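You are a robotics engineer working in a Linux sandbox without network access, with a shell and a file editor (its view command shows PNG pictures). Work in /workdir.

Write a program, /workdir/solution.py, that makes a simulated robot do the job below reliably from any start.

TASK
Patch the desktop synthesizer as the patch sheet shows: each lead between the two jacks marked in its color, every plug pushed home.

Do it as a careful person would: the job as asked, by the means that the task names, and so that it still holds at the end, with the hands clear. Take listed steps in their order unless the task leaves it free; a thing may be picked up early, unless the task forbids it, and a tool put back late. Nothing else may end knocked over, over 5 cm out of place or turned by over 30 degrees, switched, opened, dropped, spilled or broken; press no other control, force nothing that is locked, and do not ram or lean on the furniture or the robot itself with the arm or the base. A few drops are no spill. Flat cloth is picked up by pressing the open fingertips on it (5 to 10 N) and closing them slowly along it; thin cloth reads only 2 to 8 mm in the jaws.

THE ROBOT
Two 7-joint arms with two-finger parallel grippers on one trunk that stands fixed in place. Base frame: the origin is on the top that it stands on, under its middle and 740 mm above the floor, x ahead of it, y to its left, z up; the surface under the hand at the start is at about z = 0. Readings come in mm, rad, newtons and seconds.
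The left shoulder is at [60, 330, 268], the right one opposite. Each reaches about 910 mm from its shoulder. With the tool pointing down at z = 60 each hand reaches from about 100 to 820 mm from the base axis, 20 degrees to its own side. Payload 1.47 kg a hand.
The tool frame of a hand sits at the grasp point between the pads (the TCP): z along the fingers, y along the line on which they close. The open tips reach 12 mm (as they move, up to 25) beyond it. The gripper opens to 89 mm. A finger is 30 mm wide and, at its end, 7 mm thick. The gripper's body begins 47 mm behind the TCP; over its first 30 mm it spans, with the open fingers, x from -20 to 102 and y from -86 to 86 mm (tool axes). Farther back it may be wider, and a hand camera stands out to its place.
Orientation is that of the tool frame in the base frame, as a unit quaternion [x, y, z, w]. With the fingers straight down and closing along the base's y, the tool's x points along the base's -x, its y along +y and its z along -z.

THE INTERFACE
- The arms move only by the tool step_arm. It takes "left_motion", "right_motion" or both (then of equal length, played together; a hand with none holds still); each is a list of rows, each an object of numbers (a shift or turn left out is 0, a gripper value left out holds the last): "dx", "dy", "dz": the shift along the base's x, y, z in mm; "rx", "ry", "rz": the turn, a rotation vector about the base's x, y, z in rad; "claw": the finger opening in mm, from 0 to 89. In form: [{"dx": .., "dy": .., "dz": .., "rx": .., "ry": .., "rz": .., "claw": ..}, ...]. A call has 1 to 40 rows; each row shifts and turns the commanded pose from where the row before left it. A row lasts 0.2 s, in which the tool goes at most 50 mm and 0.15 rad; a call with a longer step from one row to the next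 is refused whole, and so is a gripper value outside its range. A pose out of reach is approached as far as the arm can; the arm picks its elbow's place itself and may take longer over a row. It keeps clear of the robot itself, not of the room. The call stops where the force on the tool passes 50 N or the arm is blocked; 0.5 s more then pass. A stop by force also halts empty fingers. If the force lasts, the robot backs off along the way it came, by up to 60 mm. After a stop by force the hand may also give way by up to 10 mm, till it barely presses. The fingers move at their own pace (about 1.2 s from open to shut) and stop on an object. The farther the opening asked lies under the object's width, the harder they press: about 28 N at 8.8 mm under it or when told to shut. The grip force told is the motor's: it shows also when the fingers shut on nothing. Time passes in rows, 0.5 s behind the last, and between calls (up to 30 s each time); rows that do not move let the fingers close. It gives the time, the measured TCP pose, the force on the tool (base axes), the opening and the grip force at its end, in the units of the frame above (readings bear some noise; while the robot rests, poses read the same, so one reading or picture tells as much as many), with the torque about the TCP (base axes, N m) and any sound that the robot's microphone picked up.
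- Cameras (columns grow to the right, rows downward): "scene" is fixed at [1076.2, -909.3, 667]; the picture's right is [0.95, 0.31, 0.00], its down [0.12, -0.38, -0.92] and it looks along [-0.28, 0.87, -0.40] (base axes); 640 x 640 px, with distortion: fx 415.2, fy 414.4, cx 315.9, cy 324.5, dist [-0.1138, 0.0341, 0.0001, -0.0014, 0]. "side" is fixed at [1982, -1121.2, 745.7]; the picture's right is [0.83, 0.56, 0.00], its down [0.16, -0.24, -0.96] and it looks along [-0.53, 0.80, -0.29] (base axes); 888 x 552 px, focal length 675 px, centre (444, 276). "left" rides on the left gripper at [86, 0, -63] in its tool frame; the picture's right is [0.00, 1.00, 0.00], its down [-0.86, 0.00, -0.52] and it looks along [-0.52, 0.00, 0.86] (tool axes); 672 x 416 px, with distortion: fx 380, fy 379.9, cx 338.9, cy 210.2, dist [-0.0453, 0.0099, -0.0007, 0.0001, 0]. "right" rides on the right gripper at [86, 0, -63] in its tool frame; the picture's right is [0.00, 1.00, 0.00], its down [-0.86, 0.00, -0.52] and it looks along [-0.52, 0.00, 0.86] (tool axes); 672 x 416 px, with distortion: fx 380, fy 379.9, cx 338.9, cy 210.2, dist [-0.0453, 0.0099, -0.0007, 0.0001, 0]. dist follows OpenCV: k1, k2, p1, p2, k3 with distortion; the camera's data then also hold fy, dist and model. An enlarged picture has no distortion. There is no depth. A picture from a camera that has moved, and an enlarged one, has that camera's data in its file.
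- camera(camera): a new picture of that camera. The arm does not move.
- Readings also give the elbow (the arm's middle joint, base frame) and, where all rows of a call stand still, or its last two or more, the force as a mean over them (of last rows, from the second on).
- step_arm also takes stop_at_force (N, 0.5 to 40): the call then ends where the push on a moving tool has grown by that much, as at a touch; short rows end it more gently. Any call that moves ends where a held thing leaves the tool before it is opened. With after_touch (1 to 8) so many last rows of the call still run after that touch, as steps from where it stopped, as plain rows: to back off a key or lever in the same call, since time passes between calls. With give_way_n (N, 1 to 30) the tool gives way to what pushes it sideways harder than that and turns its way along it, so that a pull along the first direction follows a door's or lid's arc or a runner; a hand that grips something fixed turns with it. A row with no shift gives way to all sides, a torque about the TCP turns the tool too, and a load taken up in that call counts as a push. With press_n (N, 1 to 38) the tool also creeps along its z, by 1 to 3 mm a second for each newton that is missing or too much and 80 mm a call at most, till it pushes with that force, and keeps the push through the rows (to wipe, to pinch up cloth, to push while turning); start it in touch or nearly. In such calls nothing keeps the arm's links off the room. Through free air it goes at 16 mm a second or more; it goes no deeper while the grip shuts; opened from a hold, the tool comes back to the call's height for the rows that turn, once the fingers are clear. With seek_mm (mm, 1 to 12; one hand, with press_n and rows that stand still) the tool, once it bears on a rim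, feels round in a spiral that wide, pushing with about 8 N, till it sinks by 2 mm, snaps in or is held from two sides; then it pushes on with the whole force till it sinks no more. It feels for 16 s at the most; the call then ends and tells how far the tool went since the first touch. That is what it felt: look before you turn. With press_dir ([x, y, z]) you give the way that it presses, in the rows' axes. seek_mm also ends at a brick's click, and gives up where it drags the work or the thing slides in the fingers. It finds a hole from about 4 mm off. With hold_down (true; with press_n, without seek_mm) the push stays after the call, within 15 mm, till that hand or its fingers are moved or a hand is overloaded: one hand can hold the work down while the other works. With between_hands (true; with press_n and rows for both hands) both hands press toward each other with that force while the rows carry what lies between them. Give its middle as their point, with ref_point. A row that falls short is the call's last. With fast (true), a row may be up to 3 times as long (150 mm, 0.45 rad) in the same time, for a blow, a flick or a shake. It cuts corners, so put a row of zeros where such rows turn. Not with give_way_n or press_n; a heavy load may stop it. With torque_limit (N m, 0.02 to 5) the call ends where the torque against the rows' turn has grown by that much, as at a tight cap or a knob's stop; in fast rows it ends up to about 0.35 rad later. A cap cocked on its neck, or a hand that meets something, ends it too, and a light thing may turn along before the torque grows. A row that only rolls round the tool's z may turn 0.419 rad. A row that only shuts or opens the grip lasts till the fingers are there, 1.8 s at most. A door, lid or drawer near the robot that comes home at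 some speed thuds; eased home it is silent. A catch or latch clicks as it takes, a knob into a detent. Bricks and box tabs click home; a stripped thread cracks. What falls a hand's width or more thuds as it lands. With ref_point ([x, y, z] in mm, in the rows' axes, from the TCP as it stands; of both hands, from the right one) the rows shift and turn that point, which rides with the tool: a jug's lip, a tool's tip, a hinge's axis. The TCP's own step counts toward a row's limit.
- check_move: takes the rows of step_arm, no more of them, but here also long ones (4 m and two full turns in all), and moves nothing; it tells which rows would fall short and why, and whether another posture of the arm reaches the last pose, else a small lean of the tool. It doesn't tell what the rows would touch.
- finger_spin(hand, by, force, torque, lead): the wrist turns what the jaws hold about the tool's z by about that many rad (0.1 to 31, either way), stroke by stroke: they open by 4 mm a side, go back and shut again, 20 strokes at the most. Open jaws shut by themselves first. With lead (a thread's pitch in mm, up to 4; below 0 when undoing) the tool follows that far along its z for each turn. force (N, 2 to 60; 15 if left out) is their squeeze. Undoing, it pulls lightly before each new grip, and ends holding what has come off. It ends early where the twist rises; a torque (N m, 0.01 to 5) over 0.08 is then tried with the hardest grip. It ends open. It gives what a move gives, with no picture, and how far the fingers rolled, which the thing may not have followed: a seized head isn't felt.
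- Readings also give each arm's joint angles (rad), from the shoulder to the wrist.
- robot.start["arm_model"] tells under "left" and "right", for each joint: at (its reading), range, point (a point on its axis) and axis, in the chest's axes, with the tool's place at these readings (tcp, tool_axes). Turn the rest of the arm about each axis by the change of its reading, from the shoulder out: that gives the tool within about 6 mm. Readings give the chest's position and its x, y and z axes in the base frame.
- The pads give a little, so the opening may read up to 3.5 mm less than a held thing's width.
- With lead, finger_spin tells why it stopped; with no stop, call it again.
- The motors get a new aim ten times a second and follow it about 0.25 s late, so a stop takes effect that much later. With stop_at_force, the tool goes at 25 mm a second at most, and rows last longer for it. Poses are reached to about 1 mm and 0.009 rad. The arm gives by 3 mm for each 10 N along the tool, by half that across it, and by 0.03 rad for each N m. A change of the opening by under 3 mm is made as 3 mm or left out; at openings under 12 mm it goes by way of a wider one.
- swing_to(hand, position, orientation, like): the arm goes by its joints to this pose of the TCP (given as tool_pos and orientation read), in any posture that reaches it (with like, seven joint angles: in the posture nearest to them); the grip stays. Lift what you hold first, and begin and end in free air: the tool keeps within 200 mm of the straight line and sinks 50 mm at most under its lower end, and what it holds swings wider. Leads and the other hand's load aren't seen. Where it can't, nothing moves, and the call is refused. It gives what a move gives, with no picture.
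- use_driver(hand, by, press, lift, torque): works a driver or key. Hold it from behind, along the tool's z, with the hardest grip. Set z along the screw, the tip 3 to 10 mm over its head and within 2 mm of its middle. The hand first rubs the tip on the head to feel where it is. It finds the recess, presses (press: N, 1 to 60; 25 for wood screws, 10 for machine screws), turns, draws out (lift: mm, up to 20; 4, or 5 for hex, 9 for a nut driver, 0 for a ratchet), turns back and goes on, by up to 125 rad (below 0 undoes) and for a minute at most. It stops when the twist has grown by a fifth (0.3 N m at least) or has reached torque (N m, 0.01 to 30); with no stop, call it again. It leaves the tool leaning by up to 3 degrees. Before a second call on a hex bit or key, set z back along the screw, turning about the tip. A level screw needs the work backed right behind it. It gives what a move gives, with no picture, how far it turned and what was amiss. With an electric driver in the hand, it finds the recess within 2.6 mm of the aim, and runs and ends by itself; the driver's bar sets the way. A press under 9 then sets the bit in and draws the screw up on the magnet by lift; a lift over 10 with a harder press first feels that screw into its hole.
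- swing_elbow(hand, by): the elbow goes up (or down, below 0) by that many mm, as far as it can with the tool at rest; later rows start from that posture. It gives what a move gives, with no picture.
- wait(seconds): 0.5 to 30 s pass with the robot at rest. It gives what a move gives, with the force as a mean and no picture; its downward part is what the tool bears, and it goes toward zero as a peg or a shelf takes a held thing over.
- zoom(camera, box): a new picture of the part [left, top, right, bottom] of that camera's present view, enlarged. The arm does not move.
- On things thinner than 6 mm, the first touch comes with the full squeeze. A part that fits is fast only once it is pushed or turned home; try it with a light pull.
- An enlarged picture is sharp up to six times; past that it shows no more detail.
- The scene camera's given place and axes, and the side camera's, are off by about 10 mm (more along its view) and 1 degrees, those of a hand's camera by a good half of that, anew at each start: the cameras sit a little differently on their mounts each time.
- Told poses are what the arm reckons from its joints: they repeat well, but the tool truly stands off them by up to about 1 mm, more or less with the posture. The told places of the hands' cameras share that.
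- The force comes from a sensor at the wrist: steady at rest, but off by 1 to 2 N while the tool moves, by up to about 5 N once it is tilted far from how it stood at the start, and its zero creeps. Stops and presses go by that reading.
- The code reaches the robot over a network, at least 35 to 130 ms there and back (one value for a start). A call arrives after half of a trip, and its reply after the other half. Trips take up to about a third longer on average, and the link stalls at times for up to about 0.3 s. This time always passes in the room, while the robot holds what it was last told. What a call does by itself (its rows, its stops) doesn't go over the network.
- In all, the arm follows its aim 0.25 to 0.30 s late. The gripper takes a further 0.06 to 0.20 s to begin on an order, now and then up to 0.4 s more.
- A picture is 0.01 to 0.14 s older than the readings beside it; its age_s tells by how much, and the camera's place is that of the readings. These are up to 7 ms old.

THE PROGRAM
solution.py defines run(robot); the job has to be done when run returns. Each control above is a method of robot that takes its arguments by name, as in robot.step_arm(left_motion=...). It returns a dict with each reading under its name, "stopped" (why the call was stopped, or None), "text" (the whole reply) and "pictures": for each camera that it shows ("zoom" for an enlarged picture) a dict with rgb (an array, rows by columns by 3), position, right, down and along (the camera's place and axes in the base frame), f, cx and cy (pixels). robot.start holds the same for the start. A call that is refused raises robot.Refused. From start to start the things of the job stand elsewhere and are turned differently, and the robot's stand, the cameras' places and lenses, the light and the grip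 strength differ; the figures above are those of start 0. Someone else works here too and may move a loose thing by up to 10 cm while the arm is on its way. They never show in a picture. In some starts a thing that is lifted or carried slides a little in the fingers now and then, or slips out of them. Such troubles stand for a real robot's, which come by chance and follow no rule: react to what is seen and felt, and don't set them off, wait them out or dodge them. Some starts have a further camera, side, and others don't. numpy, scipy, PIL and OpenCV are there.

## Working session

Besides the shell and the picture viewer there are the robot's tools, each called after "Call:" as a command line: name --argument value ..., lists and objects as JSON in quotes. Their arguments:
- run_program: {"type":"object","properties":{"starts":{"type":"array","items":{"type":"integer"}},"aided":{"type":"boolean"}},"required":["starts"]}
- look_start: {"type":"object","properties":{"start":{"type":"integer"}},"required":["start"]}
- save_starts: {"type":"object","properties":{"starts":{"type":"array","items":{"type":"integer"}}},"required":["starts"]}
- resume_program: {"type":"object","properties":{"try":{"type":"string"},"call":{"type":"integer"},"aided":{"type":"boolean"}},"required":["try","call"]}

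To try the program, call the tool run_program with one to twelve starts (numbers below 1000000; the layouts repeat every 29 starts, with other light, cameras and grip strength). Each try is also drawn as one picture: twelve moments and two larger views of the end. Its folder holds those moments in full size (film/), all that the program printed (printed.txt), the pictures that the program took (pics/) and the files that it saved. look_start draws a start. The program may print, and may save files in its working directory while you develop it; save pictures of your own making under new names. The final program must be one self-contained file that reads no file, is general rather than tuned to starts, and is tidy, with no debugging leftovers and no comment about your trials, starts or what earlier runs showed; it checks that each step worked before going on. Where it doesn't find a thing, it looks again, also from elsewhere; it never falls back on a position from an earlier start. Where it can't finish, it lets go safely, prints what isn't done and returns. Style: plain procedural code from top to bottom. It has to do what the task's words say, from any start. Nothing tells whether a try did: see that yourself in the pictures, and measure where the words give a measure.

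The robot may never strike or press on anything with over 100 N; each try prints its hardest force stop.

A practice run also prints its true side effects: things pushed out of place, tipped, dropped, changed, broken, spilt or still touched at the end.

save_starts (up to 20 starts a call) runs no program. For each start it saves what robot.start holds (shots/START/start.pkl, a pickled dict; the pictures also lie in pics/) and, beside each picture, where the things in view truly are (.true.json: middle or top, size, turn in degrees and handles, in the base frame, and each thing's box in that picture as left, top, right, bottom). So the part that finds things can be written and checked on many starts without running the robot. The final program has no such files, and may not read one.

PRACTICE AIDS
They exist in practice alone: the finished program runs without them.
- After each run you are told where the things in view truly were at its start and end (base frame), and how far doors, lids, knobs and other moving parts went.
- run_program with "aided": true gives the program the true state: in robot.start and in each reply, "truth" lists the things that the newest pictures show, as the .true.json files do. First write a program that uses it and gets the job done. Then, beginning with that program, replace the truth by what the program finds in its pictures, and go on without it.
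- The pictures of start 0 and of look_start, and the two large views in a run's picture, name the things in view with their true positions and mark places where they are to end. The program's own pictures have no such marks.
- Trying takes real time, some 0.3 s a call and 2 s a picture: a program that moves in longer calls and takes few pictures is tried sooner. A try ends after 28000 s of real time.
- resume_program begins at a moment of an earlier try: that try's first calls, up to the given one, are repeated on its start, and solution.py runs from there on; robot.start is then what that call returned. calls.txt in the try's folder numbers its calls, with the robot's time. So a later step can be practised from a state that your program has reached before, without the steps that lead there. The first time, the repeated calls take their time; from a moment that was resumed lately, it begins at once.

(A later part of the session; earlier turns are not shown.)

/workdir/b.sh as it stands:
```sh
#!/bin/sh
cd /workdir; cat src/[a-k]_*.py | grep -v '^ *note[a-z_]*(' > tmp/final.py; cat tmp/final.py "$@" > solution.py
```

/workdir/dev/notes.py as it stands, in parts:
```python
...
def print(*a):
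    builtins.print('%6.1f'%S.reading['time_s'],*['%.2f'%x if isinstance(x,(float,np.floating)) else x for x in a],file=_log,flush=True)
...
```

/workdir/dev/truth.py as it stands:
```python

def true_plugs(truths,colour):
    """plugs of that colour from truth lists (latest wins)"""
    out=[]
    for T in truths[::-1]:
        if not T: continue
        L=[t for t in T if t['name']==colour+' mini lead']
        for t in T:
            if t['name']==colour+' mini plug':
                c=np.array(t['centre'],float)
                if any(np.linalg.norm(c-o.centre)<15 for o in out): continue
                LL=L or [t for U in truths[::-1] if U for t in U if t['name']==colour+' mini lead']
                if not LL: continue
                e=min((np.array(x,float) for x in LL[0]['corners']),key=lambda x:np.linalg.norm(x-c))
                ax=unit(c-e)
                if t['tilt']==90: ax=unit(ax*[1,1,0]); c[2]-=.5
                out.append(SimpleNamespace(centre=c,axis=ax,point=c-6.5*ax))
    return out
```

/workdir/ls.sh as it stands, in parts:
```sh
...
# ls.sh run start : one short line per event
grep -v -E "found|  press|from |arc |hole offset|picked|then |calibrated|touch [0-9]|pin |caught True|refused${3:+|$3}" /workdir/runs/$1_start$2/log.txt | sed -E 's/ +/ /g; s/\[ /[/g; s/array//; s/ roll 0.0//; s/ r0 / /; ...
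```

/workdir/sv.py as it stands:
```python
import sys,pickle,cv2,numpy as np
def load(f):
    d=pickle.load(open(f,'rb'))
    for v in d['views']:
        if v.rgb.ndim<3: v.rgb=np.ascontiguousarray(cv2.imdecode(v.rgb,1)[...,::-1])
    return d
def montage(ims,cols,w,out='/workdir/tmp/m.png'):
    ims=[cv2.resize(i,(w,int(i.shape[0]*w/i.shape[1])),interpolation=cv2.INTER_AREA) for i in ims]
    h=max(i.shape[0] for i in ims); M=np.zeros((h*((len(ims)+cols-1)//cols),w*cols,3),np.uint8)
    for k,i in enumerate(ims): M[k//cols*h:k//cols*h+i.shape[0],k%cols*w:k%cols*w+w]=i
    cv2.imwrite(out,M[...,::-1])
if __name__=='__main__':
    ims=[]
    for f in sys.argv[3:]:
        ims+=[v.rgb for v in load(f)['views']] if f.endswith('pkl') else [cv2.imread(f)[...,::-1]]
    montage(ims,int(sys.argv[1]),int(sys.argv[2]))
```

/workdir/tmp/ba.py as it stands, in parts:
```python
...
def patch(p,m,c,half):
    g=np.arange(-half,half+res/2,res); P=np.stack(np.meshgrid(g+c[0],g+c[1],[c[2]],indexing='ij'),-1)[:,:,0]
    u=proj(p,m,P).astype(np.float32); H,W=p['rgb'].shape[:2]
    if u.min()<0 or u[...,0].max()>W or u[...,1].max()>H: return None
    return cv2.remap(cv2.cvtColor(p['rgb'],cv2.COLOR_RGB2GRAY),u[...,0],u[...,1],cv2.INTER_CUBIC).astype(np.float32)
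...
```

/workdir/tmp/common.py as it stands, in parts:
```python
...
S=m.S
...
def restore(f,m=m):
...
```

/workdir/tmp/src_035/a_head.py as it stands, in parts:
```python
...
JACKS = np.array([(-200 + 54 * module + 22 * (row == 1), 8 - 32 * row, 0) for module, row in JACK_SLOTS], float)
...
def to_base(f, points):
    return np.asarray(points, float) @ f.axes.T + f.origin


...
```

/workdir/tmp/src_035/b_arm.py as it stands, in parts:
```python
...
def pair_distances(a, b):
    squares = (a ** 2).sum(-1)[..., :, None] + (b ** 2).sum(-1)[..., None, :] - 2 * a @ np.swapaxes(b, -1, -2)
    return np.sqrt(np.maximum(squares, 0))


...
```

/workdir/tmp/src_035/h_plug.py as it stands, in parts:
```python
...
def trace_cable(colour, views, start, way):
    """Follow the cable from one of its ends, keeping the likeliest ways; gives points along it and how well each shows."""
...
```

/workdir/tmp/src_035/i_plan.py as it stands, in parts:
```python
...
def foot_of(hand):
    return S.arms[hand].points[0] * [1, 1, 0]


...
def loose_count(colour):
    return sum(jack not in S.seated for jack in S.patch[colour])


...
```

Call:
run_program --starts '[349,351,354,356,357,361,363,374,375,376,352,360]' --aided true

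```text
start 349: the program ran to its end; ended at 2314 s after 1312 calls; force stops 0; side effects: none; picture: runs/035_start349/film.png
truly, at the start (base frame, mm): red mini lead middle [151.0, 140.0, 11.0]; red mini plug middle [-2.0, 148.0, 14.0], turned 84.0 degrees; red mini plug middle [304.0, 131.0, 14.0], turned -96.0 degrees; orange mini lead middle [154.0, 204.0, 11.0]; orange mini plug middle [1.0, 212.0, 14.0], turned 84.0 degrees; orange mini plug middle [308.0, 195.0, 14.0], turned -96.0 degrees; yellow mini lead middle [169.0, -490.0, 11.0]; yellow mini plug middle [16.0, -485.0, 14.0], turned 86.0 degrees; yellow mini plug middle [322.0, -495.0, 14.0], turned -94.0 degrees; green mini lead middle [153.0, 172.0, 11.0]; green mini plug middle [-1.0, 180.0, 14.0], turned 84.0 degrees; green mini plug middle [306.0, 163.0, 14.0], turned -96.0 degrees; blue mini lead middle [167.0, -554.0, 11.0]; blue mini plug middle [14.0, -549.0, 14.0], turned 86.0 degrees; blue mini plug middle [320.0, -559.0, 14.0], turned -94.0 degrees; purple mini lead middle [149.0, 108.0, 11.0]
truly, at the end (base frame, mm): red mini lead middle [200.0, -10.0, 142.0]; red mini plug middle [236.0, -47.0, 57.0], turned 114.0 degrees; red mini plug middle [167.0, 0.0, 57.0], turned -46.0 degrees; orange mini lead middle [213.0, -100.0, 137.0]; orange mini plug middle [242.0, -101.0, 57.0], turned -151.0 degrees; orange mini plug middle [173.0, -54.0, 57.0], turned 9.0 degrees; yellow mini lead middle [207.0, -115.0, 136.0]; yellow mini plug middle [247.0, -155.0, 57.0], turned 160.0 degrees; yellow mini plug middle [207.0, -73.0, 57.0], turned 159.0 degrees; green mini lead middle [238.0, -160.0, 114.0]; green mini plug middle [253.0, -209.0, 57.0], turned 156.0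 degrees; green mini plug middle [178.0, -108.0, 57.0], turned 160.0 degrees; blue mini lead middle [174.0, -281.0, 102.0]; blue mini plug middle [223.0, -234.0, 57.0], turned -72.0 degrees; blue mini plug middle [200.0, -323.0, 57.0], turned 176.0 degrees; purple mini lead middle [205.0, -238.0, 139.0]

start 351: the program ran to its end; ended at 2313 s after 1312 calls; force stops 0; side effects: none; picture: runs/035_start351/film.png
truly, at the start (base frame, mm): red mini lead middle [164.0, 128.0, 11.0]; red mini plug middle [10.0, 134.0, 14.0], turned 85.0 degrees; red mini plug middle [317.0, 122.0, 14.0], turned -95.0 degrees; orange mini lead middle [166.0, 192.0, 11.0]; orange mini plug middle [13.0, 198.0, 14.0], turned 85.0 degrees; orange mini plug middle [320.0, 186.0, 14.0], turned -95.0 degrees; yellow mini lead middle [165.0, -484.0, 11.0]; yellow mini plug middle [11.0, -484.0, 14.0], turned 88.0 degrees; yellow mini plug middle [318.0, -484.0, 14.0], turned -92.0 degrees; green mini lead middle [165.0, 160.0, 11.0]; green mini plug middle [12.0, 166.0, 14.0], turned 85.0 degrees; green mini plug middle [318.0, 154.0, 14.0], turned -95.0 degrees; blue mini lead middle [165.0, -548.0, 11.0]; blue mini plug middle [11.0, -548.0, 14.0], turned 88.0 degrees; blue mini plug middle [318.0, -548.0, 14.0], turned -92.0 degrees; purple mini lead middle [162.0, 96.0, 11.0]
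truly, at the end (base frame, mm): red mini lead middle [243.0, 23.0, 141.0]; red mini plug middle [209.0, 35.0, 57.0], turned -32.0 degrees; red mini plug middle [270.0, -22.0, 57.0], turned 107.0 degrees; orange mini lead middle [230.0, -80.0, 124.0]; orange mini plug middle [268.0, -76.0, 57.0], turned -155.0 degrees; orange mini plug middle [206.0, -19.0, 57.0], turned 4.0 degrees; yellow mini lead middle [225.0, -92.0, 135.0]; yellow mini plug middle [265.0, -130.0, 57.0], turned 108.0 degrees; yellow mini plug middle [237.0, -42.0, 57.0], turned -150.0 degrees; green mini lead middle [238.0, -148.0, 92.0]; green mini plug middle [263.0, -184.0, 57.0], turned -63.0 degrees; green mini plug middle [204.0, -73.0, 57.0], turned 150.0 degrees; blue mini lead middle [172.0, -238.0, 111.0]; blue mini plug middle [230.0, -204.0, 57.0], turned -74.0 degrees; blue mini plug middle [194.0, -289.0, 57.0], turned 160.0 degrees; purple mini lead middle [244.0, -184.0, 93.0]

start 354: the program ran to its end; ended at 2135 s after 1197 calls; force stops 0; side effects: none; picture: runs/035_start354/film.png
truly, at the start (base frame, mm): red mini lead middle [150.0, 123.0, 11.0]; red mini plug middle [-4.0, 122.0, 14.0], turned 88.0 degrees; red mini plug middle [303.0, 123.0, 14.0], turned -93.0 degrees; orange mini lead middle [150.0, 187.0, 11.0]; orange mini plug middle [-4.0, 186.0, 14.0], turned 88.0 degrees; yellow mini lead middle [165.0, -484.0, 11.0]; yellow mini plug middle [318.0, -484.0, 14.0], turned -92.0 degrees; green mini lead middle [150.0, 155.0, 11.0]; green mini plug middle [-4.0, 154.0, 14.0], turned 88.0 degrees; green mini plug middle [303.0, 155.0, 14.0], turned -92.0 degrees; blue mini lead middle [165.0, -548.0, 11.0]; purple mini lead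 middle [150.0, 91.0, 11.0]; purple mini plug middle [-4.0, 90.0, 14.0], turned 88.0 degrees; purple mini plug middle [303.0, 91.0, 14.0], turned -92.0 degrees; pink mini lead middle [165.0, -516.0, 11.0]; pink mini plug middle [11.0, -516.0, 14.0], turned 88.0 degrees
truly, at the end (base frame, mm): red mini lead middle [222.0, 8.0, 142.0]; red mini plug middle [189.0, 22.0, 57.0], turned -51.0 degrees; red mini plug middle [252.0, -33.0, 57.0], turned 109.0 degrees; orange mini lead middle [225.0, -79.0, 126.0]; orange mini plug middle [251.0, -87.0, 57.0], turned -154.0 degrees; yellow mini lead middle [214.0, -92.0, 139.0]; yellow mini plug middle [219.0, -54.0, 58.0], turned -72.0 degrees; yellow mini plug middle [249.0, -141.0, 57.0], turned 111.0 degrees; green mini lead middle [219.0, -160.0, 83.0]; green mini plug middle [248.0, -195.0, 58.0], turned -61.0 degrees; green mini plug middle [187.0, -85.0, 57.0], turned 150.0 degrees; blue mini lead middle [164.0, -261.0, 98.0]; blue mini plug middle [215.0, -216.0, 57.0], turned -23.0 degrees; blue mini plug middle [181.0, -301.0, 57.0], turned -172.0 degrees; purple mini lead middle [205.0, -215.0, 143.0]; purple mini plug middle [184.0, -193.0, 58.0], turned -70.0 degrees

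start 356: the program ran to its end; ended at 2757 s after 1549 calls; force stops 0; side effects: none; picture: runs/035_start356/film.png
truly, at the start (base frame, mm): red mini lead middle [148.0, 127.0, 11.0]; red mini plug middle [-5.0, 131.0, 14.0], turned 86.0 degrees; red mini plug middle [302.0, 122.0, 14.0], turned -94.0 degrees; orange mini lead middle [150.0, 190.0, 11.0]; orange mini plug middle [-3.0, 195.0, 14.0], turned 86.0 degrees; orange mini plug middle [304.0, 186.0, 14.0], turned -94.0 degrees; yellow mini lead middle [165.0, -484.0, 11.0]; yellow mini plug middle [11.0, -484.0, 14.0], turned 88.0 degrees; yellow mini plug middle [318.0, -484.0, 14.0], turned -92.0 degrees; green mini lead middle [149.0, 159.0, 11.0]; green mini plug middle [-4.0, 163.0, 14.0], turned 86.0 degrees; green mini plug middle [303.0, 154.0, 14.0], turned -94.0 degrees; blue mini lead middle [165.0, -548.0, 11.0]; blue mini plug middle [11.0, -548.0, 14.0], turned 88.0 degrees; blue mini plug middle [318.0, -548.0, 14.0], turned -92.0 degrees; purple mini lead middle [148.0, 94.0, 11.0]
truly, at the end (base frame, mm): red mini lead middle [203.0, 16.0, 142.0]; red mini plug middle [169.0, 28.0, 57.0], turned -47.0 degrees; red mini plug middle [236.0, -23.0, 57.0], turned 113.0 degrees; orange mini lead middle [209.0, -68.0, 129.0]; orange mini plug middle [238.0, -77.0, 58.0], turned -151.0 degrees; orange mini plug middle [172.0, -26.0, 57.0], turned 14.0 degrees; yellow mini lead middle [202.0, -84.0, 138.0]; yellow mini plug middle [204.0, -47.0, 57.0], turned -88.0 degrees; yellow mini plug middle [240.0, -131.0, 57.0], turned 115.0 degrees; green mini lead middle [214.0, -151.0, 83.0]; green mini plug middle [243.0, -185.0, 57.0], turned -57.0 degrees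; green mini plug middle [174.0, -80.0, 57.0], turned 156.0 degrees; blue mini lead middle [159.0, -248.0, 109.0]; blue mini plug middle [212.0, -208.0, 57.0], turned 8.0 degrees; blue mini plug middle [184.0, -296.0, 57.0], turned 170.0 degrees; purple mini lead middle [205.0, -206.0, 143.0]

start 357: the program ran to its end; ended at 2207 s after 1266 calls; force stops 0; side effects: none; picture: runs/035_start357/film.png
truly, at the start (base frame, mm): red mini plug middle [309.0, 129.0, 14.0], turned -96.0 degrees; orange mini plug middle [313.0, 193.0, 14.0], turned -96.0 degrees; yellow mini lead middle [165.0, -484.0, 11.0]; yellow mini plug middle [318.0, -484.0, 14.0], turned -92.0 degrees; green mini plug middle [311.0, 161.0, 14.0], turned -96.0 degrees; blue mini lead middle [165.0, -548.0, 11.0]; purple mini plug middle [307.0, 97.0, 14.0], turned -96.0 degrees; pink mini lead middle [165.0, -516.0, 11.0]; white mini lead middle [165.0, -452.0, 11.0]; white mini plug middle [318.0, -452.0, 14.0], turned -93.0 degrees; patch sheet middle [495.0, -179.0, 133.0], turned -79.0 degrees; desktop synthesizer middle [252.0, -173.0, 31.0], turned -88.0 degrees; left lead board middle [157.0, 155.0, 4.0], turned -94.0 degrees
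truly, at the end (base frame, mm): red mini lead middle [222.0, 12.0, 142.0]; red mini plug middle [254.0, -27.0, 57.0], turned 112.0 degrees; red mini plug middle [188.0, 24.0, 57.0], turned -47.0 degrees; orange mini lead middle [231.0, -70.0, 128.0]; orange mini plug middle [256.0, -81.0, 57.0], turned -151.0 degrees; orange mini plug middle [190.0, -29.0, 58.0], turned 12.0 degrees; yellow mini lead middle [227.0, -88.0, 141.0]; yellow mini plug middle [223.0, -50.0, 57.0], turned -67.0 degrees; yellow mini plug middle [259.0, -135.0, 58.0], turned 113.0 degrees; green mini lead middle [211.0, -153.0, 123.0]; green mini plug middle [261.0, -189.0, 58.0], turned -159.0 degrees; green mini plug middle [192.0, -83.0, 57.0], turned 148.0 degrees; blue mini lead middle [176.0, -256.0, 111.0]; blue mini plug middle [230.0, -212.0, 57.0], turned -48.0 degrees; blue mini plug middle [202.0, -299.0, 57.0], turned 171.0 degrees; purple mini lead middle [214.0, -227.0, 140.0]

start 361: the program ran to its end; ended at 2679 s after 1526 calls; force stops 0; side effects: skiff lead blue is still touched; picture: runs/035_start361/film.png
truly, at the start (base frame, mm): orange mini lead middle [151.0, 207.0, 11.0]; yellow mini lead middle [165.0, -484.0, 11.0]; yellow mini plug middle [318.0, -484.0, 14.0], turned -92.0 degrees; green mini lead middle [150.0, 175.0, 11.0]; blue mini lead middle [165.0, -548.0, 11.0]; purple mini lead middle [148.0, 111.0, 11.0]; pink mini lead middle [165.0, -516.0, 11.0]; white mini lead middle [165.0, -452.0, 11.0]; white mini plug middle [318.0, -452.0, 14.0], turned -93.0 degrees; patch sheet middle [506.0, -142.0, 133.0], turned -83.0 degrees; desktop synthesizer middle [235.0, -183.0, 31.0], turned -84.0 degrees; left lead board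 middle [149.0, 159.0, 4.0], turned -92.0 degrees
truly, at the end (base frame, mm): red mini lead middle [193.0, 0.0, 142.0]; red mini plug middle [229.0, -37.0, 57.0], turned 116.0 degrees; orange mini lead middle [196.0, -95.0, 129.0]; orange mini plug middle [234.0, -91.0, 57.0], turned 169.0 degrees; yellow mini lead middle [191.0, -109.0, 130.0]; yellow mini plug middle [239.0, -144.0, 57.0], turned 168.0 degrees; yellow mini plug middle [199.0, -62.0, 57.0], turned 165.0 degrees; green mini lead middle [233.0, -136.0, 119.0]; green mini plug middle [245.0, -198.0, 57.0], turned 161.0 degrees; green mini plug middle [171.0, -97.0, 57.0], turned 175.0 degrees; blue mini lead middle [172.0, -270.0, 88.0]; blue mini plug middle [191.0, -312.0, 57.0], turned 177.0 degrees; blue mini plug middle [215.0, -223.0, 57.0], turned -28.0 degrees; purple mini lead middle [201.0, -226.0, 142.0]; purple mini plug middle [250.0, -252.0, 57.0], turned 129.0 degrees; purple mini plug middle [181.0, -204.0, 57.0], turned -82.0 degrees

start 363: the program ran to its end; ended at 2264 s after 1335 calls; force stops 0; side effects: none; picture: runs/035_start363/film.png
truly, at the start (base frame, mm): red mini lead middle [158.0, 136.0, 11.0]; red mini plug middle [5.0, 137.0, 14.0], turned 87.0 degrees; orange mini lead middle [159.0, 199.0, 11.0]; orange mini plug middle [6.0, 201.0, 14.0], turned 87.0 degrees; orange mini plug middle [312.0, 198.0, 14.0], turned -93.0 degrees; yellow mini lead middle [165.0, -484.0, 11.0]; green mini lead middle [159.0, 168.0, 11.0]; green mini plug middle [5.0, 169.0, 14.0], turned 87.0 degrees; blue mini lead middle [165.0, -548.0, 11.0]; purple mini lead middle [158.0, 103.0, 11.0]; purple mini plug middle [5.0, 105.0, 14.0], turned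 87.0 degrees; pink mini lead middle [165.0, -516.0, 11.0]; white mini lead middle [165.0, -452.0, 11.0]; patch sheet middle [486.0, -198.0, 133.0], turned -84.0 degrees; desktop synthesizer middle [256.0, -181.0, 31.0], turned -87.0 degrees; left lead board middle [159.0, 152.0, 4.0], turned -91.0 degrees
truly, at the end (base frame, mm): red mini lead middle [224.0, 4.0, 142.0]; red mini plug middle [191.0, 16.0, 57.0], turned -47.0 degrees; red mini plug middle [257.0, -35.0, 57.0], turned 113.0 degrees; orange mini lead middle [242.0, -75.0, 123.0]; orange mini plug middle [260.0, -89.0, 57.0], turned -152.0 degrees; orange mini plug middle [193.0, -38.0, 57.0], turned 12.0 degrees; yellow mini lead middle [241.0, -94.0, 126.0]; yellow mini plug middle [226.0, -58.0, 57.0], turned -47.0 degrees; yellow mini plug middle [262.0, -143.0, 57.0], turned 110.0 degrees; green mini lead middle [232.0, -166.0, 83.0]; green mini plug middle [265.0, -197.0, 57.0], turned -57.0 degrees; green mini plug middle [196.0, -92.0, 57.0], turned 155.0 degrees; blue mini lead middle [193.0, -247.0, 129.0]; blue mini plug middle [234.0, -220.0, 58.0], turned -96.0 degrees; blue mini plug middle [207.0, -308.0, 57.0], turned 154.0 degrees; purple mini lead middle [213.0, -233.0, 137.0]

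start 374: the program ran to its end; ended at 2477 s after 1395 calls; force stops 1, the hardest at 50 N; side effects: none; picture: runs/035_start374/film.png
truly, at the start (base frame, mm): red mini lead middle [147.0, 142.0, 11.0]; red mini plug middle [-6.0, 148.0, 14.0], turned 85.0 degrees; red mini plug middle [300.0, 135.0, 14.0], turned -95.0 degrees; orange mini lead middle [150.0, 205.0, 11.0]; orange mini plug middle [-4.0, 212.0, 14.0], turned 85.0 degrees; orange mini plug middle [303.0, 199.0, 14.0], turned -95.0 degrees; yellow mini lead middle [169.0, -479.0, 11.0]; yellow mini plug middle [15.0, -470.0, 14.0], turned 85.0 degrees; yellow mini plug middle [322.0, -487.0, 14.0], turned -95.0 degrees; green mini lead middle [148.0, 174.0, 11.0]; green mini plug middle [-5.0, 180.0, 14.0], turned 85.0 degrees; green mini plug middle [302.0, 167.0, 14.0], turned -95.0 degrees; blue mini lead middle [165.0, -542.0, 11.0]; blue mini plug middle [12.0, -534.0, 14.0], turned 85.0 degrees; blue mini plug middle [319.0, -551.0, 14.0], turned -96.0 degrees; purple mini lead middle [146.0, 110.0, 11.0]
truly, at the end (base frame, mm): red mini lead middle [202.0, 6.0, 143.0]; red mini plug middle [169.0, 18.0, 58.0], turned -47.0 degrees; red mini plug middle [235.0, -32.0, 57.0], turned 112.0 degrees; orange mini lead middle [216.0, -81.0, 132.0]; orange mini plug middle [238.0, -86.0, 57.0], turned -150.0 degrees; orange mini plug middle [171.0, -35.0, 57.0], turned 10.0 degrees; yellow mini lead middle [207.0, -89.0, 139.0]; yellow mini plug middle [204.0, -56.0, 57.0], turned -87.0 degrees; yellow mini plug middle [240.0, -140.0, 57.0], turned 115.0 degrees; green mini lead middle [209.0, -151.0, 95.0]; green mini plug middle [243.0, -194.0, 57.0],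 turned -98.0 degrees; green mini plug middle [174.0, -89.0, 57.0], turned 155.0 degrees; blue mini lead middle [158.0, -259.0, 110.0]; blue mini plug middle [212.0, -218.0, 57.0], turned -72.0 degrees; blue mini plug middle [184.0, -305.0, 58.0], turned 170.0 degrees; purple mini lead middle [196.0, -219.0, 141.0]

start 375: the program ran to its end; ended at 3570 s after 2123 calls; force stops 0; side effects: none; picture: runs/035_start375/film.png
truly, at the start (base frame, mm): red mini lead middle [149.0, 134.0, 11.0]; red mini plug middle [-4.0, 144.0, 14.0], turned 84.0 degrees; red mini plug middle [302.0, 124.0, 14.0], turned -96.0 degrees; orange mini lead middle [154.0, 198.0, 11.0]; orange mini plug middle [0.0, 208.0, 14.0], turned 84.0 degrees; orange mini plug middle [307.0, 188.0, 14.0], turned -96.0 degrees; yellow mini lead middle [165.0, -484.0, 11.0]; yellow mini plug middle [11.0, -484.0, 14.0], turned 88.0 degrees; yellow mini plug middle [318.0, -484.0, 14.0], turned -92.0 degrees; green mini lead middle [151.0, 166.0, 11.0]; green mini plug middle [-2.0, 176.0, 14.0], turned 84.0 degrees; green mini plug middle [305.0, 156.0, 14.0], turned -96.0 degrees; blue mini lead middle [165.0, -548.0, 11.0]; blue mini plug middle [11.0, -548.0, 14.0], turned 88.0 degrees; blue mini plug middle [318.0, -548.0, 14.0], turned -92.0 degrees; purple mini lead middle [147.0, 102.0, 11.0]
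truly, at the end (base frame, mm): red mini lead middle [221.0, 19.0, 141.0]; red mini plug middle [187.0, 28.0, 57.0], turned -28.0 degrees; red mini plug middle [252.0, -23.0, 57.0], turned 111.0 degrees; orange mini lead middle [225.0, -77.0, 131.0]; orange mini plug middle [254.0, -77.0, 58.0], turned -151.0 degrees; orange mini plug middle [188.0, -25.0, 58.0], turned 9.0 degrees; yellow mini lead middle [237.0, -73.0, 123.0]; yellow mini plug middle [221.0, -46.0, 57.0], turned -68.0 degrees; yellow mini plug middle [256.0, -131.0, 57.0], turned 110.0 degrees; green mini lead middle [222.0, -149.0, 109.0]; green mini plug middle [258.0, -185.0, 57.0], turned -56.0 degrees; green mini plug middle [190.0, -79.0, 57.0], turned 153.0 degrees; blue mini lead middle [172.0, -255.0, 99.0]; blue mini plug middle [197.0, -295.0, 57.0], turned 173.0 degrees; blue mini plug middle [227.0, -208.0, 57.0], turned -53.0 degrees; purple mini lead middle [262.0, -189.0, 103.0]

start 376: the program ran to its end; ended at 3619 s after 2305 calls; force stops 0; side effects: none; picture: runs/035_start376/film.png
truly, at the start (base frame, mm): red mini lead middle [148.0, 127.0, 11.0]; red mini plug middle [-5.0, 126.0, 14.0], turned 88.0 degrees; red mini plug middle [302.0, 128.0, 14.0], turned -92.0 degrees; orange mini lead middle [148.0, 191.0, 11.0]; orange mini plug middle [-6.0, 190.0, 14.0], turned 88.0 degrees; orange mini plug middle [301.0, 192.0, 14.0], turned -92.0 degrees; yellow mini lead middle [169.0, -483.0, 11.0]; yellow mini plug middle [16.0, -476.0, 14.0], turned 85.0 degrees; yellow mini plug middle [322.0, -490.0, 14.0], turned -95.0 degrees; green mini lead middle [148.0, 159.0, 11.0]; green mini plug middle [-5.0, 158.0, 14.0], turned 88.0 degrees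; green mini plug middle [301.0, 160.0, 14.0], turned -92.0 degrees; blue mini lead middle [166.0, -547.0, 11.0]; blue mini plug middle [319.0, -554.0, 14.0], turned -95.0 degrees; purple mini lead middle [149.0, 95.0, 11.0]; purple mini plug middle [-5.0, 94.0, 14.0], turned 88.0 degrees
truly, at the end (base frame, mm): red mini lead middle [219.0, 23.0, 142.0]; red mini plug middle [185.0, 34.0, 57.0], turned -49.0 degrees; red mini plug middle [250.0, -18.0, 58.0], turned 110.0 degrees; orange mini lead middle [226.0, -52.0, 122.0]; orange mini plug middle [252.0, -72.0, 57.0], turned 162.0 degrees; orange mini plug middle [186.0, -20.0, 58.0], turned 13.0 degrees; yellow mini lead middle [216.0, -81.0, 139.0]; yellow mini plug middle [219.0, -41.0, 57.0], turned -108.0 degrees; yellow mini plug middle [253.0, -126.0, 57.0], turned 112.0 degrees; green mini lead middle [226.0, -145.0, 94.0]; green mini plug middle [254.0, -180.0, 57.0], turned -56.0 degrees; green mini plug middle [188.0, -74.0, 57.0], turned 156.0 degrees; blue mini lead middle [169.0, -248.0, 99.0]; blue mini plug middle [193.0, -290.0, 57.0], turned 174.0 degrees; blue mini plug middle [223.0, -203.0, 57.0], turned -21.0 degrees; purple mini lead middle [247.0, -173.0, 91.0]

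start 352: the program ran to its end; ended at 2312 s after 1266 calls; force stops 0; side effects: none; picture: runs/035_start352/film.png
truly, at the start (base frame, mm): red mini lead middle [142.0, 440.0, 11.0]; red mini plug middle [-12.0, 439.0, 14.0], turned 88.0 degrees; red mini plug middle [295.0, 440.0, 14.0], turned -93.0 degrees; orange mini lead middle [141.0, 504.0, 11.0]; orange mini plug middle [-12.0, 503.0, 14.0], turned 88.0 degrees; orange mini plug middle [295.0, 504.0, 14.0], turned -92.0 degrees; yellow mini lead middle [165.0, -184.0, 11.0]; yellow mini plug middle [12.0, -184.0, 14.0], turned 88.0 degrees; yellow mini plug middle [318.0, -184.0, 14.0], turned -92.0 degrees; green mini lead middle [141.0, 472.0, 11.0]; green mini plug middle [-12.0, 471.0, 14.0], turned 88.0 degrees; green mini plug middle [295.0, 472.0, 14.0], turned -92.0 degrees; blue mini lead middle [165.0, -248.0, 11.0]; blue mini plug middle [12.0, -248.0, 14.0], turned 88.0 degrees; blue mini plug middle [318.0, -248.0, 14.0], turned -92.0 degrees; purple mini lead middle [142.0, 408.0, 11.0]
truly, at the end (base frame, mm): red mini lead middle [199.0, 276.0, 94.0]; red mini plug middle [265.0, 256.0, 57.0], turned 27.0 degrees; red mini plug middle [209.0, 318.0, 57.0], turned -159.0 degrees; orange mini lead middle [242.0, 261.0, 114.0]; orange mini plug middle [202.0, 265.0, 57.0], turned 49.0 degrees; orange mini plug middle [258.0, 203.0, 58.0], turned -119.0 degrees; yellow mini lead middle [265.0, 211.0, 107.0]; yellow mini plug middle [230.0, 239.0, 57.0], turned 24.0 degrees; yellow mini plug middle [251.0, 149.0, 58.0], turned -118.0 degrees; green mini lead middle [228.0, 160.0, 101.0]; green mini plug middle [194.0, 212.0, 58.0], turned 25.0 degrees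; green mini plug middle [243.0, 96.0, 57.0], turned -123.0 degrees; blue mini lead middle [224.0, 40.0, 110.0]; blue mini plug middle [209.0, 78.0, 57.0], turned 4.0 degrees; blue mini plug middle [165.0, -3.0, 57.0], turned 98.0 degrees; purple mini lead middle [207.0, 105.0, 103.0]

start 360: the program ran to its end; ended at 2807 s after 1650 calls; force stops 0; side effects: none; picture: runs/035_start360/film.png
truly, at the start (base frame, mm): red mini lead middle [164.0, 447.0, 11.0]; red mini plug middle [11.0, 447.0, 14.0], turned 88.0 degrees; red mini plug middle [318.0, 448.0, 14.0], turned -93.0 degrees; orange mini lead middle [164.0, 511.0, 11.0]; orange mini plug middle [11.0, 511.0, 14.0], turned 88.0 degrees; orange mini plug middle [317.0, 512.0, 14.0], turned -92.0 degrees; yellow mini lead middle [165.0, -184.0, 11.0]; yellow mini plug middle [11.0, -184.0, 14.0], turned 88.0 degrees; yellow mini plug middle [318.0, -184.0, 14.0], turned -92.0 degrees; green mini lead middle [164.0, 479.0, 11.0]; green mini plug middle [11.0, 479.0, 14.0], turned 88.0 degrees; green mini plug middle [318.0, 480.0, 14.0], turned -92.0 degrees; blue mini lead middle [165.0, -248.0, 11.0]; blue mini plug middle [11.0, -248.0, 14.0], turned 88.0 degrees; blue mini plug middle [318.0, -248.0, 14.0], turned -92.0 degrees; purple mini lead middle [164.0, 415.0, 11.0]
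truly, at the end (base frame, mm): red mini lead middle [252.0, 293.0, 135.0]; red mini plug middle [260.0, 258.0, 57.0], turned 95.0 degrees; red mini plug middle [200.0, 317.0, 58.0], turned -137.0 degrees; orange mini lead middle [236.0, 261.0, 115.0]; orange mini plug middle [196.0, 263.0, 57.0], turned 56.0 degrees; orange mini plug middle [256.0, 204.0, 57.0], turned -117.0 degrees; yellow mini lead middle [262.0, 212.0, 111.0]; yellow mini plug middle [226.0, 238.0, 57.0], turned 29.0 degrees; yellow mini plug middle [251.0, 150.0, 58.0], turned -117.0 degrees; green mini lead middle [215.0, 133.0, 91.0]; green mini plug middle [192.0, 209.0, 57.0], turned -7.0 degrees; green mini plug middle [247.0, 96.0, 57.0], turned -112.0 degrees; blue mini lead middle [230.0, 40.0, 113.0]; blue mini plug middle [214.0, 77.0, 57.0], turned 8.0 degrees; blue mini plug middle [175.0, -7.0, 57.0], turned 97.0 degrees; purple mini lead middle [231.0, 102.0, 109.0]
```

```bash
cd /workdir; for s in 349 351 354 356 357 361 363 374 375 376 352 360; do echo "== $s $(tail -1 runs/035_start$s/log.txt)"; grep -E "TRUTH" runs/035_start$s/log.txt | sed -E 's/[a-z]{2}[0-9]+:5[678]\.[0-9] ?//g'; grep -E "lead: |While|No .* shows|SOUND|Trying|STOP" runs/035_start$s/log.txt | cut -c1-110; done
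```

```text
== 349 2314.1 All leads are patched.
2307.3   TRUTH 10 
== 351 2312.5 All leads are patched.
2306.4   TRUTH 10 
== 354 2135.1 All leads are patched.
2127.2   TRUTH 10 
== 356 2757.0 All leads are patched.
2748.8   TRUTH 10 
 301.6 The white lead: the plug does not turn in the fingers
1160.1 The blue lead: the plug does not turn in the fingers
== 357 2207.3 All leads are patched.
2200.2   TRUTH 10 
== 361 2678.9 All leads are patched.
2670.5   TRUTH 10 
1405.4 The pink lead: the fingers got no good hold of the plug (10.4 mm)
== 363 2264.0 All leads are patched.
2258.2   TRUTH 10 
1687.3   STOP stopped in row 3 (right hand): the held thing left the tool; the commanded pose is now the measu
1688.6 The yellow lead: the fingers have no good hold of the plug (0.0 mm)
== 374 2476.5 All leads are patched.
2470.3   TRUTH 10 
1255.0   STOP stopped in row 7 (right hand): the force on the tool passed its limit at 50 N (the readings are 
1260.8 The pink lead: the fingers got no good hold of the plug (10.4 mm)
== 375 3569.7 All leads are patched.
3561.9   TRUTH 10 
 337.6 The white lead: the plug does not turn in the fingers
1343.8 The purple lead: the pin did not find the jack
1611.7 The purple lead: the fingers got no good hold of the plug (0.0 mm)
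1727.6 The purple lead: the fingers got no good hold of the plug (0.0 mm)
2304.1   SOUND ['heard: thud']
2304.1   STOP stopped in row 10 (right hand): the held thing left the tool; the commanded pose is now the meas
2308.1 The green lead: the fingers have no good hold of the plug (0.0 mm)
2393.7   SOUND ['heard: thud']
2393.7   STOP stopped in row 10 (right hand): the held thing left the tool; the commanded pose is now the meas
2397.8 The green lead: the fingers have no good hold of the plug (0.0 mm)
== 376 3618.9 All leads are patched.
3612.9   TRUTH 10 
2255.2 The orange lead: the plug does not turn in the fingers
2890.5 The orange lead: the fingers got no good hold of the plug (28.4 mm)
2946.6   STOP stopped (right hand): the held thing left the tool; the commanded pose is now the measured one
2947.9 Trying another way: a swing was stopped: stopped (right hand): the held thing left the tool; the comman
3101.6 The orange lead: the hand was stopped: stopped in row 6 (right hand): the force on the tool changed by 
== 352 2311.6 All leads are patched.
2305.1   TRUTH 10 
== 360 2807.5 All leads are patched.
2801.6   TRUTH 10 
 478.8 The red lead: the plug does not turn in the fingers
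2324.8 The white lead: the fingers have no good hold of the plug (0.0 mm)
```

```bash
cd /workdir && ls runs/035_start361/ runs/035_start361/film | tr '\n' ' '; cat runs/035_start361/printed.txt | tail -5; python3 - <<'E'
import sys,glob; sys.path.insert(0,'/workdir')
from sv import *
R='runs/035_start361/'
ims=[v.rgb for v in load(sorted(glob.glob(R+'views/*check.pkl'))[-1])['views']]
ims+=[cv2.imread(sorted(glob.glob(R+'s*.jpg'))[-1])[...,::-1][150:650]]
ims+=[cv2.imread(sorted(glob.glob(R+'pics/*zoom*.png'))[-1])[...,::-1]]
montage(ims,3,640)
E
```

```text
runs/035_start361/: calls.txt film film.png log.txt pics printed.txt s0283_white.jpg s0410_white.jpg s0483_white.jpg s0597_hooked.jpg s0601_hooked.jpg s0605_hooked.jpg s0612_hooked.jpg s0617_hooked.jpg s0629_white.jpg s0770_blue.jpg s0966_blue.jpg s1106_purple.jpg s1194_purple.jpg s1346_pink.jpg s1405_fail_pink.jpg s1619_hooked.jpg s1624_hooked.jpg s1633_pink.jpg s1763_green.jpg s1875_green.jpg s2040_yellow.jpg s2152_yellow.jpg s2278_orange.jpg s2419_orange.jpg s2532_red.jpg s2611_red.jpg solution.py views  runs/035_start361/film: 00_0s.png 01_49s.png 02_97s.png 03_245s.png 04_385s.png 05_616s.png 06_856s.png 07_1063s.png 08_1310s.png 09_1794s.png 10_2217s.png 11_2679s.png 
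```

View /workdir/tmp/m.png

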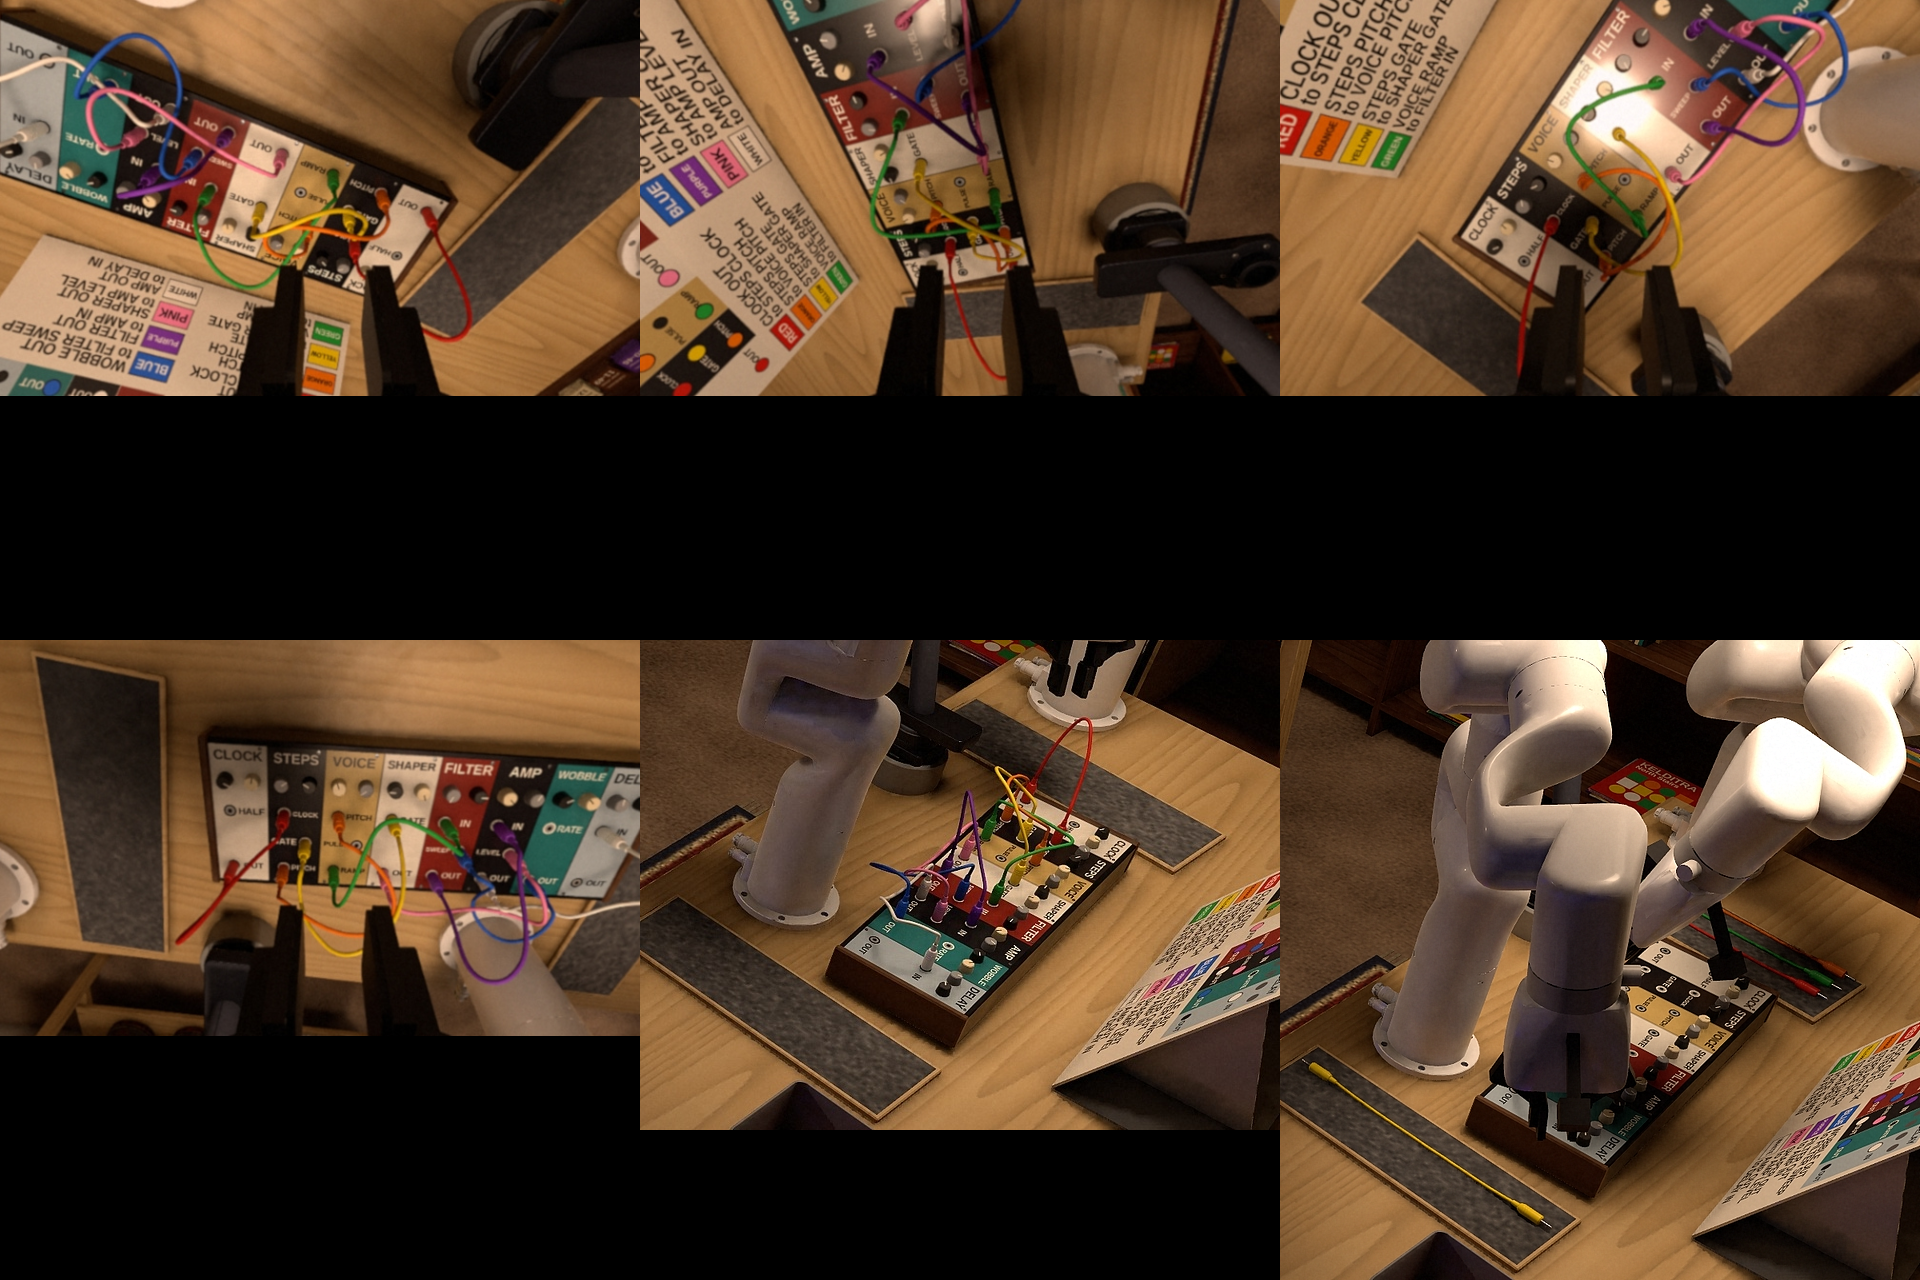

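View /workdir/runs/035_start361/film.png

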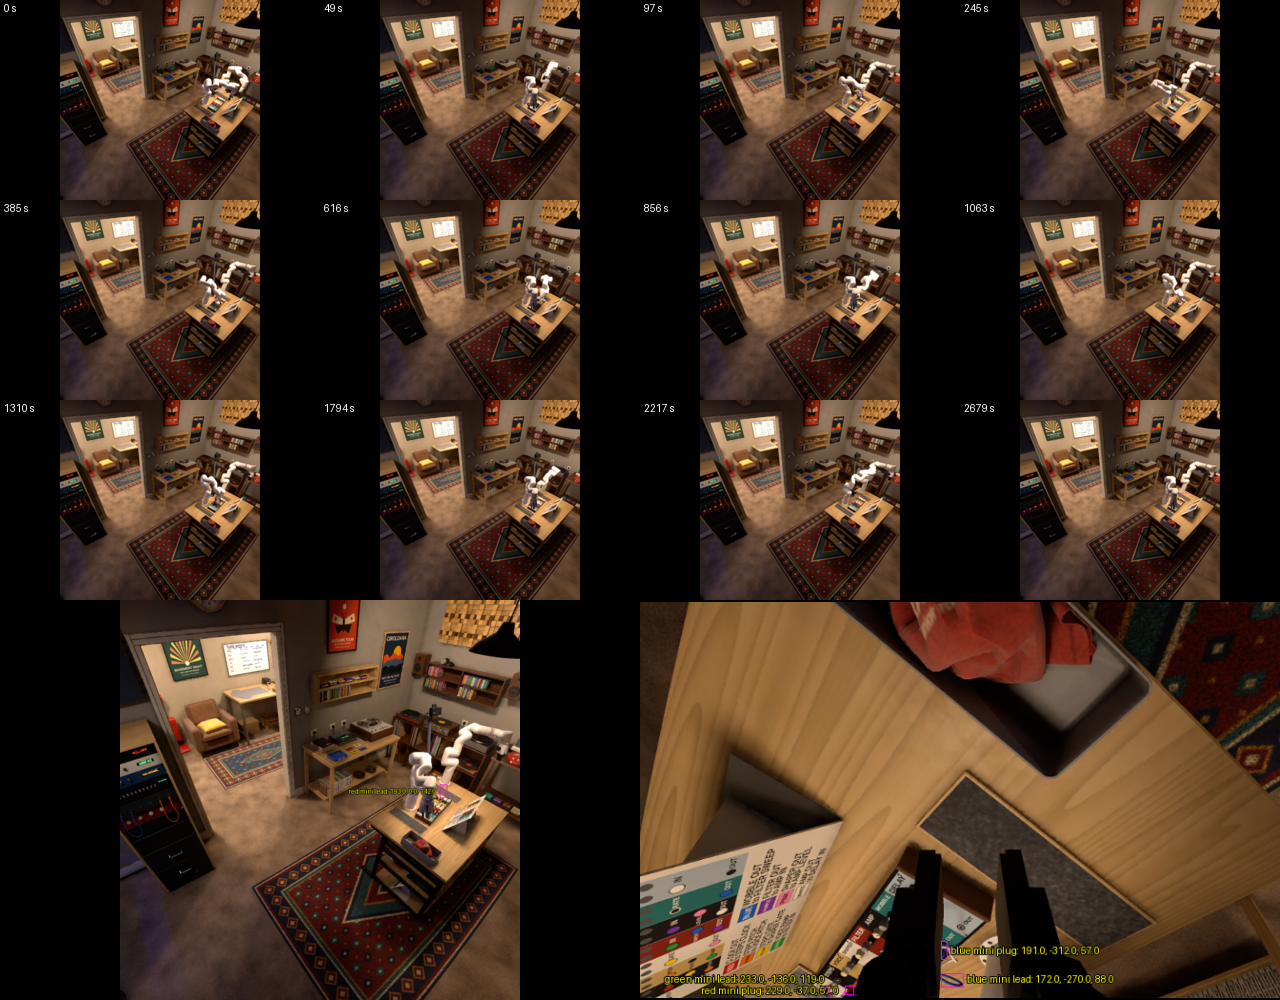

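```bash
cd /workdir && ./b.sh dev/truth.py; cat > tmp/cl.py <<'E'
from common import *
for R in sys.argv[1:]:
    f=sorted(glob.glob(R+'/views/*check.pkl'))[-1]; d=restore(f); V=d['views']; out=[]
    for c in ('white','blue','pink','purple'):
        if m.loose_count(c): continue
        for j in S.patch[c]:
            P,sh=m.trace_cable(c,V,m.to_base(S.synth,m.JACKS[j]+35*m.UP),m.UP)
            end=np.linalg.norm(P[-1]-m.to_base(S.synth,m.JACKS[sum(S.patch[c])-j]+35*m.UP))
            D=m.pair_distances(P[:,:2],np.array([m.foot_of(h)[:2] for h in m.HANDS])).min(1); k=D.argmin()
            out.append('%s%d r%d z%d (%d %d)'%(c[:2],j,D[k],P[k,2],end,10*sh.mean()))
    print(R[5:],len(V),*out)
E
python3 tmp/cl.py runs/035_start3{49,51,54,56,57,61,63,74,75,76} runs/034_start3{25,28,34,46}
```

```text
035_start349 4 wh15 r109 z301 (290 4) wh18 r168 z178 (108 4) bl11 r75 z110 (23 7) bl17 r74 z102 (23 7) pi9 r111 z105 (11 9) pi14 r109 z103 (5 8) pu12 r149 z181 (11 8) pu13 r148 z184 (6 8)
035_start351 4 wh15 r100 z36 (144 7) wh18 r131 z88 (50 7) bl11 r97 z109 (17 5) bl17 r102 z116 (17 5) pi9 r133 z110 (1 7) pi14 r103 z65 (153 4) pu12 r202 z100 (277 3) pu13 r221 z85 (65 5)
035_start354 4 wh15 r130 z140 (254 5) wh18 r162 z182 (133 4) bl11 r34 z7 (130 6) bl17 r77 z108 (53 7) pi9 r116 z101 (2 8) pi14 r116 z99 (2 8) pu12 r177 z189 (4 8) pu13 r176 z191 (7 8)
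035_start356 4 wh15 r150 z85 (76 5) wh18 r149 z251 (171 4) bl11 r85 z127 (9 7) bl17 r86 z127 (11 8) pi9 r120 z94 (4 9) pi14 r119 z98 (2 9) pu12 r183 z108 (3 8) pu13 r180 z92 (8 8)
035_start357 4 wh15 r86 z123 (154 6) wh18 r133 z50 (118 5) bl11 r90 z121 (6 6) bl17 r56 z27 (228 3) pi9 r120 z118 (5 6) pi14 r126 z125 (3 6) pu12 r157 z180 (5 6) pu13 r161 z176 (6 6)
035_start361 4 wh15 r145 z108 (279 5) wh18 r174 z156 (132 4) bl11 r78 z82 (31 6) bl17 r81 z82 (40 7) pi9 r120 z99 (9 8) pi14 r118 z91 (14 8) pu12 r161 z188 (11 7) pu13 r159 z188 (10 8)
035_start363 4 wh15 r126 z120 (99 6) wh18 r121 z115 (33 6) bl11 r126 z147 (13 5) bl17 r125 z149 (6 5) pi9 r129 z136 (2 6) pi14 r128 z129 (3 7) pu12 r151 z177 (4 6) pu13 r146 z171 (7 6)
035_start374 4 wh15 r115 z141 (136 6) wh18 r163 z107 (110 5) bl11 r108 z51 (33 6) bl17 r76 z118 (7 5) pi9 r113 z107 (7 7) pi14 r112 z107 (4 7) pu12 r164 z189 (5 5) pu13 r166 z184 (189 5)
035_start375 4 wh15 r162 z85 (87 5) wh18 r191 z137 (174 3) bl11 r86 z95 (14 6) bl17 r15 z2 (250 4) pi9 r123 z109 (14 8) pi14 r123 z111 (3 8) pu12 r195 z85 (15 8) pu13 r193 z82 (3 8)
035_start376 4 wh15 r160 z85 (243 4) wh18 r165 z148 (159 3) bl11 r84 z45 (80 5) bl17 r68 z12 (212 5) pi9 r131 z95 (64 7) pi14 r133 z103 (2 7) pu12 r197 z85 (82 4) pu13 r194 z65 (19 7)
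034_start325 4 wh15 r145 z113 (253 5) wh18 r113 z148 (76 5) bl11 r95 z167 (22 7) bl17 r94 z165 (4 7) pi9 r161 z109 (4 8) pi14 r161 z113 (9 8) pu12 r184 z100 (5 8) pu13 r183 z94 (1 8)
034_start328 4 wh15 r159 z99 (265 5) wh18 r194 z173 (165 5) bl11 r23 z6 (144 6) bl17 r89 z96 (14 7) pi9 r145 z144 (4 8) pi14 r144 z143 (4 8) pu12 r194 z85 (22 8) pu13 r190 z66 (19 8)
034_start334 4 wh15 r122 z113 (99 6) wh18 r125 z118 (7 6) bl11 r92 z113 (11 6) bl17 r6 z1 (224 4) pi9 r160 z89 (30 6) pi14 r165 z150 (3 7) pu12 r192 z85 (160 4) pu13 r210 z178 (210 3)
034_start346 4 wh15 r160 z103 (244 5) wh18 r175 z183 (136 4) bl11 r105 z37 (66 5) bl17 r141 z85 (200 4) pi9 r175 z125 (5 8) pi14 r176 z128 (2 8) pu12 r151 z293 (233 4) pu13 r175 z142 (181 6)
```

```bash
cd /workdir && for s in 349 351 354 356 357 361 363 374 375 376; do echo $s $(grep -E "then [lr] j(11|17)" runs/035_start$s/log.txt | awk '{print $3,$4,$9}'); done; python3 - <<'E'
import sys,glob; sys.path.insert(0,'/workdir/tmp')
from common import *
ims=[]
for s in (349,354,356,361,374,376):
    R='runs/035_start%d/'%s
    for n in ('blue','purple','pink','red'):
        f=sorted(glob.glob(R+'s????_%s.jpg'%n))[-1]; i=cv2.imread(f)[...,::-1]
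        ims.append(cv2.resize(i,(800,800))[200:650,100:650])
montage(ims,4,460)
E
```

```text
349 r j17 80 l j11 -160
351 r j17 80 l j11 160
354 r j17 100 l j11 -140
356 r j17 80 l j11 -160 l j11 -120
357 r j17 80 l j11 -140
361 r j17 80 l j11 -140
363 r j17 80 l j11 -180
374 r j17 80 l j11 -160
375 r j17 80 l j11 -180
376 r j17 80 l j11 -140
```

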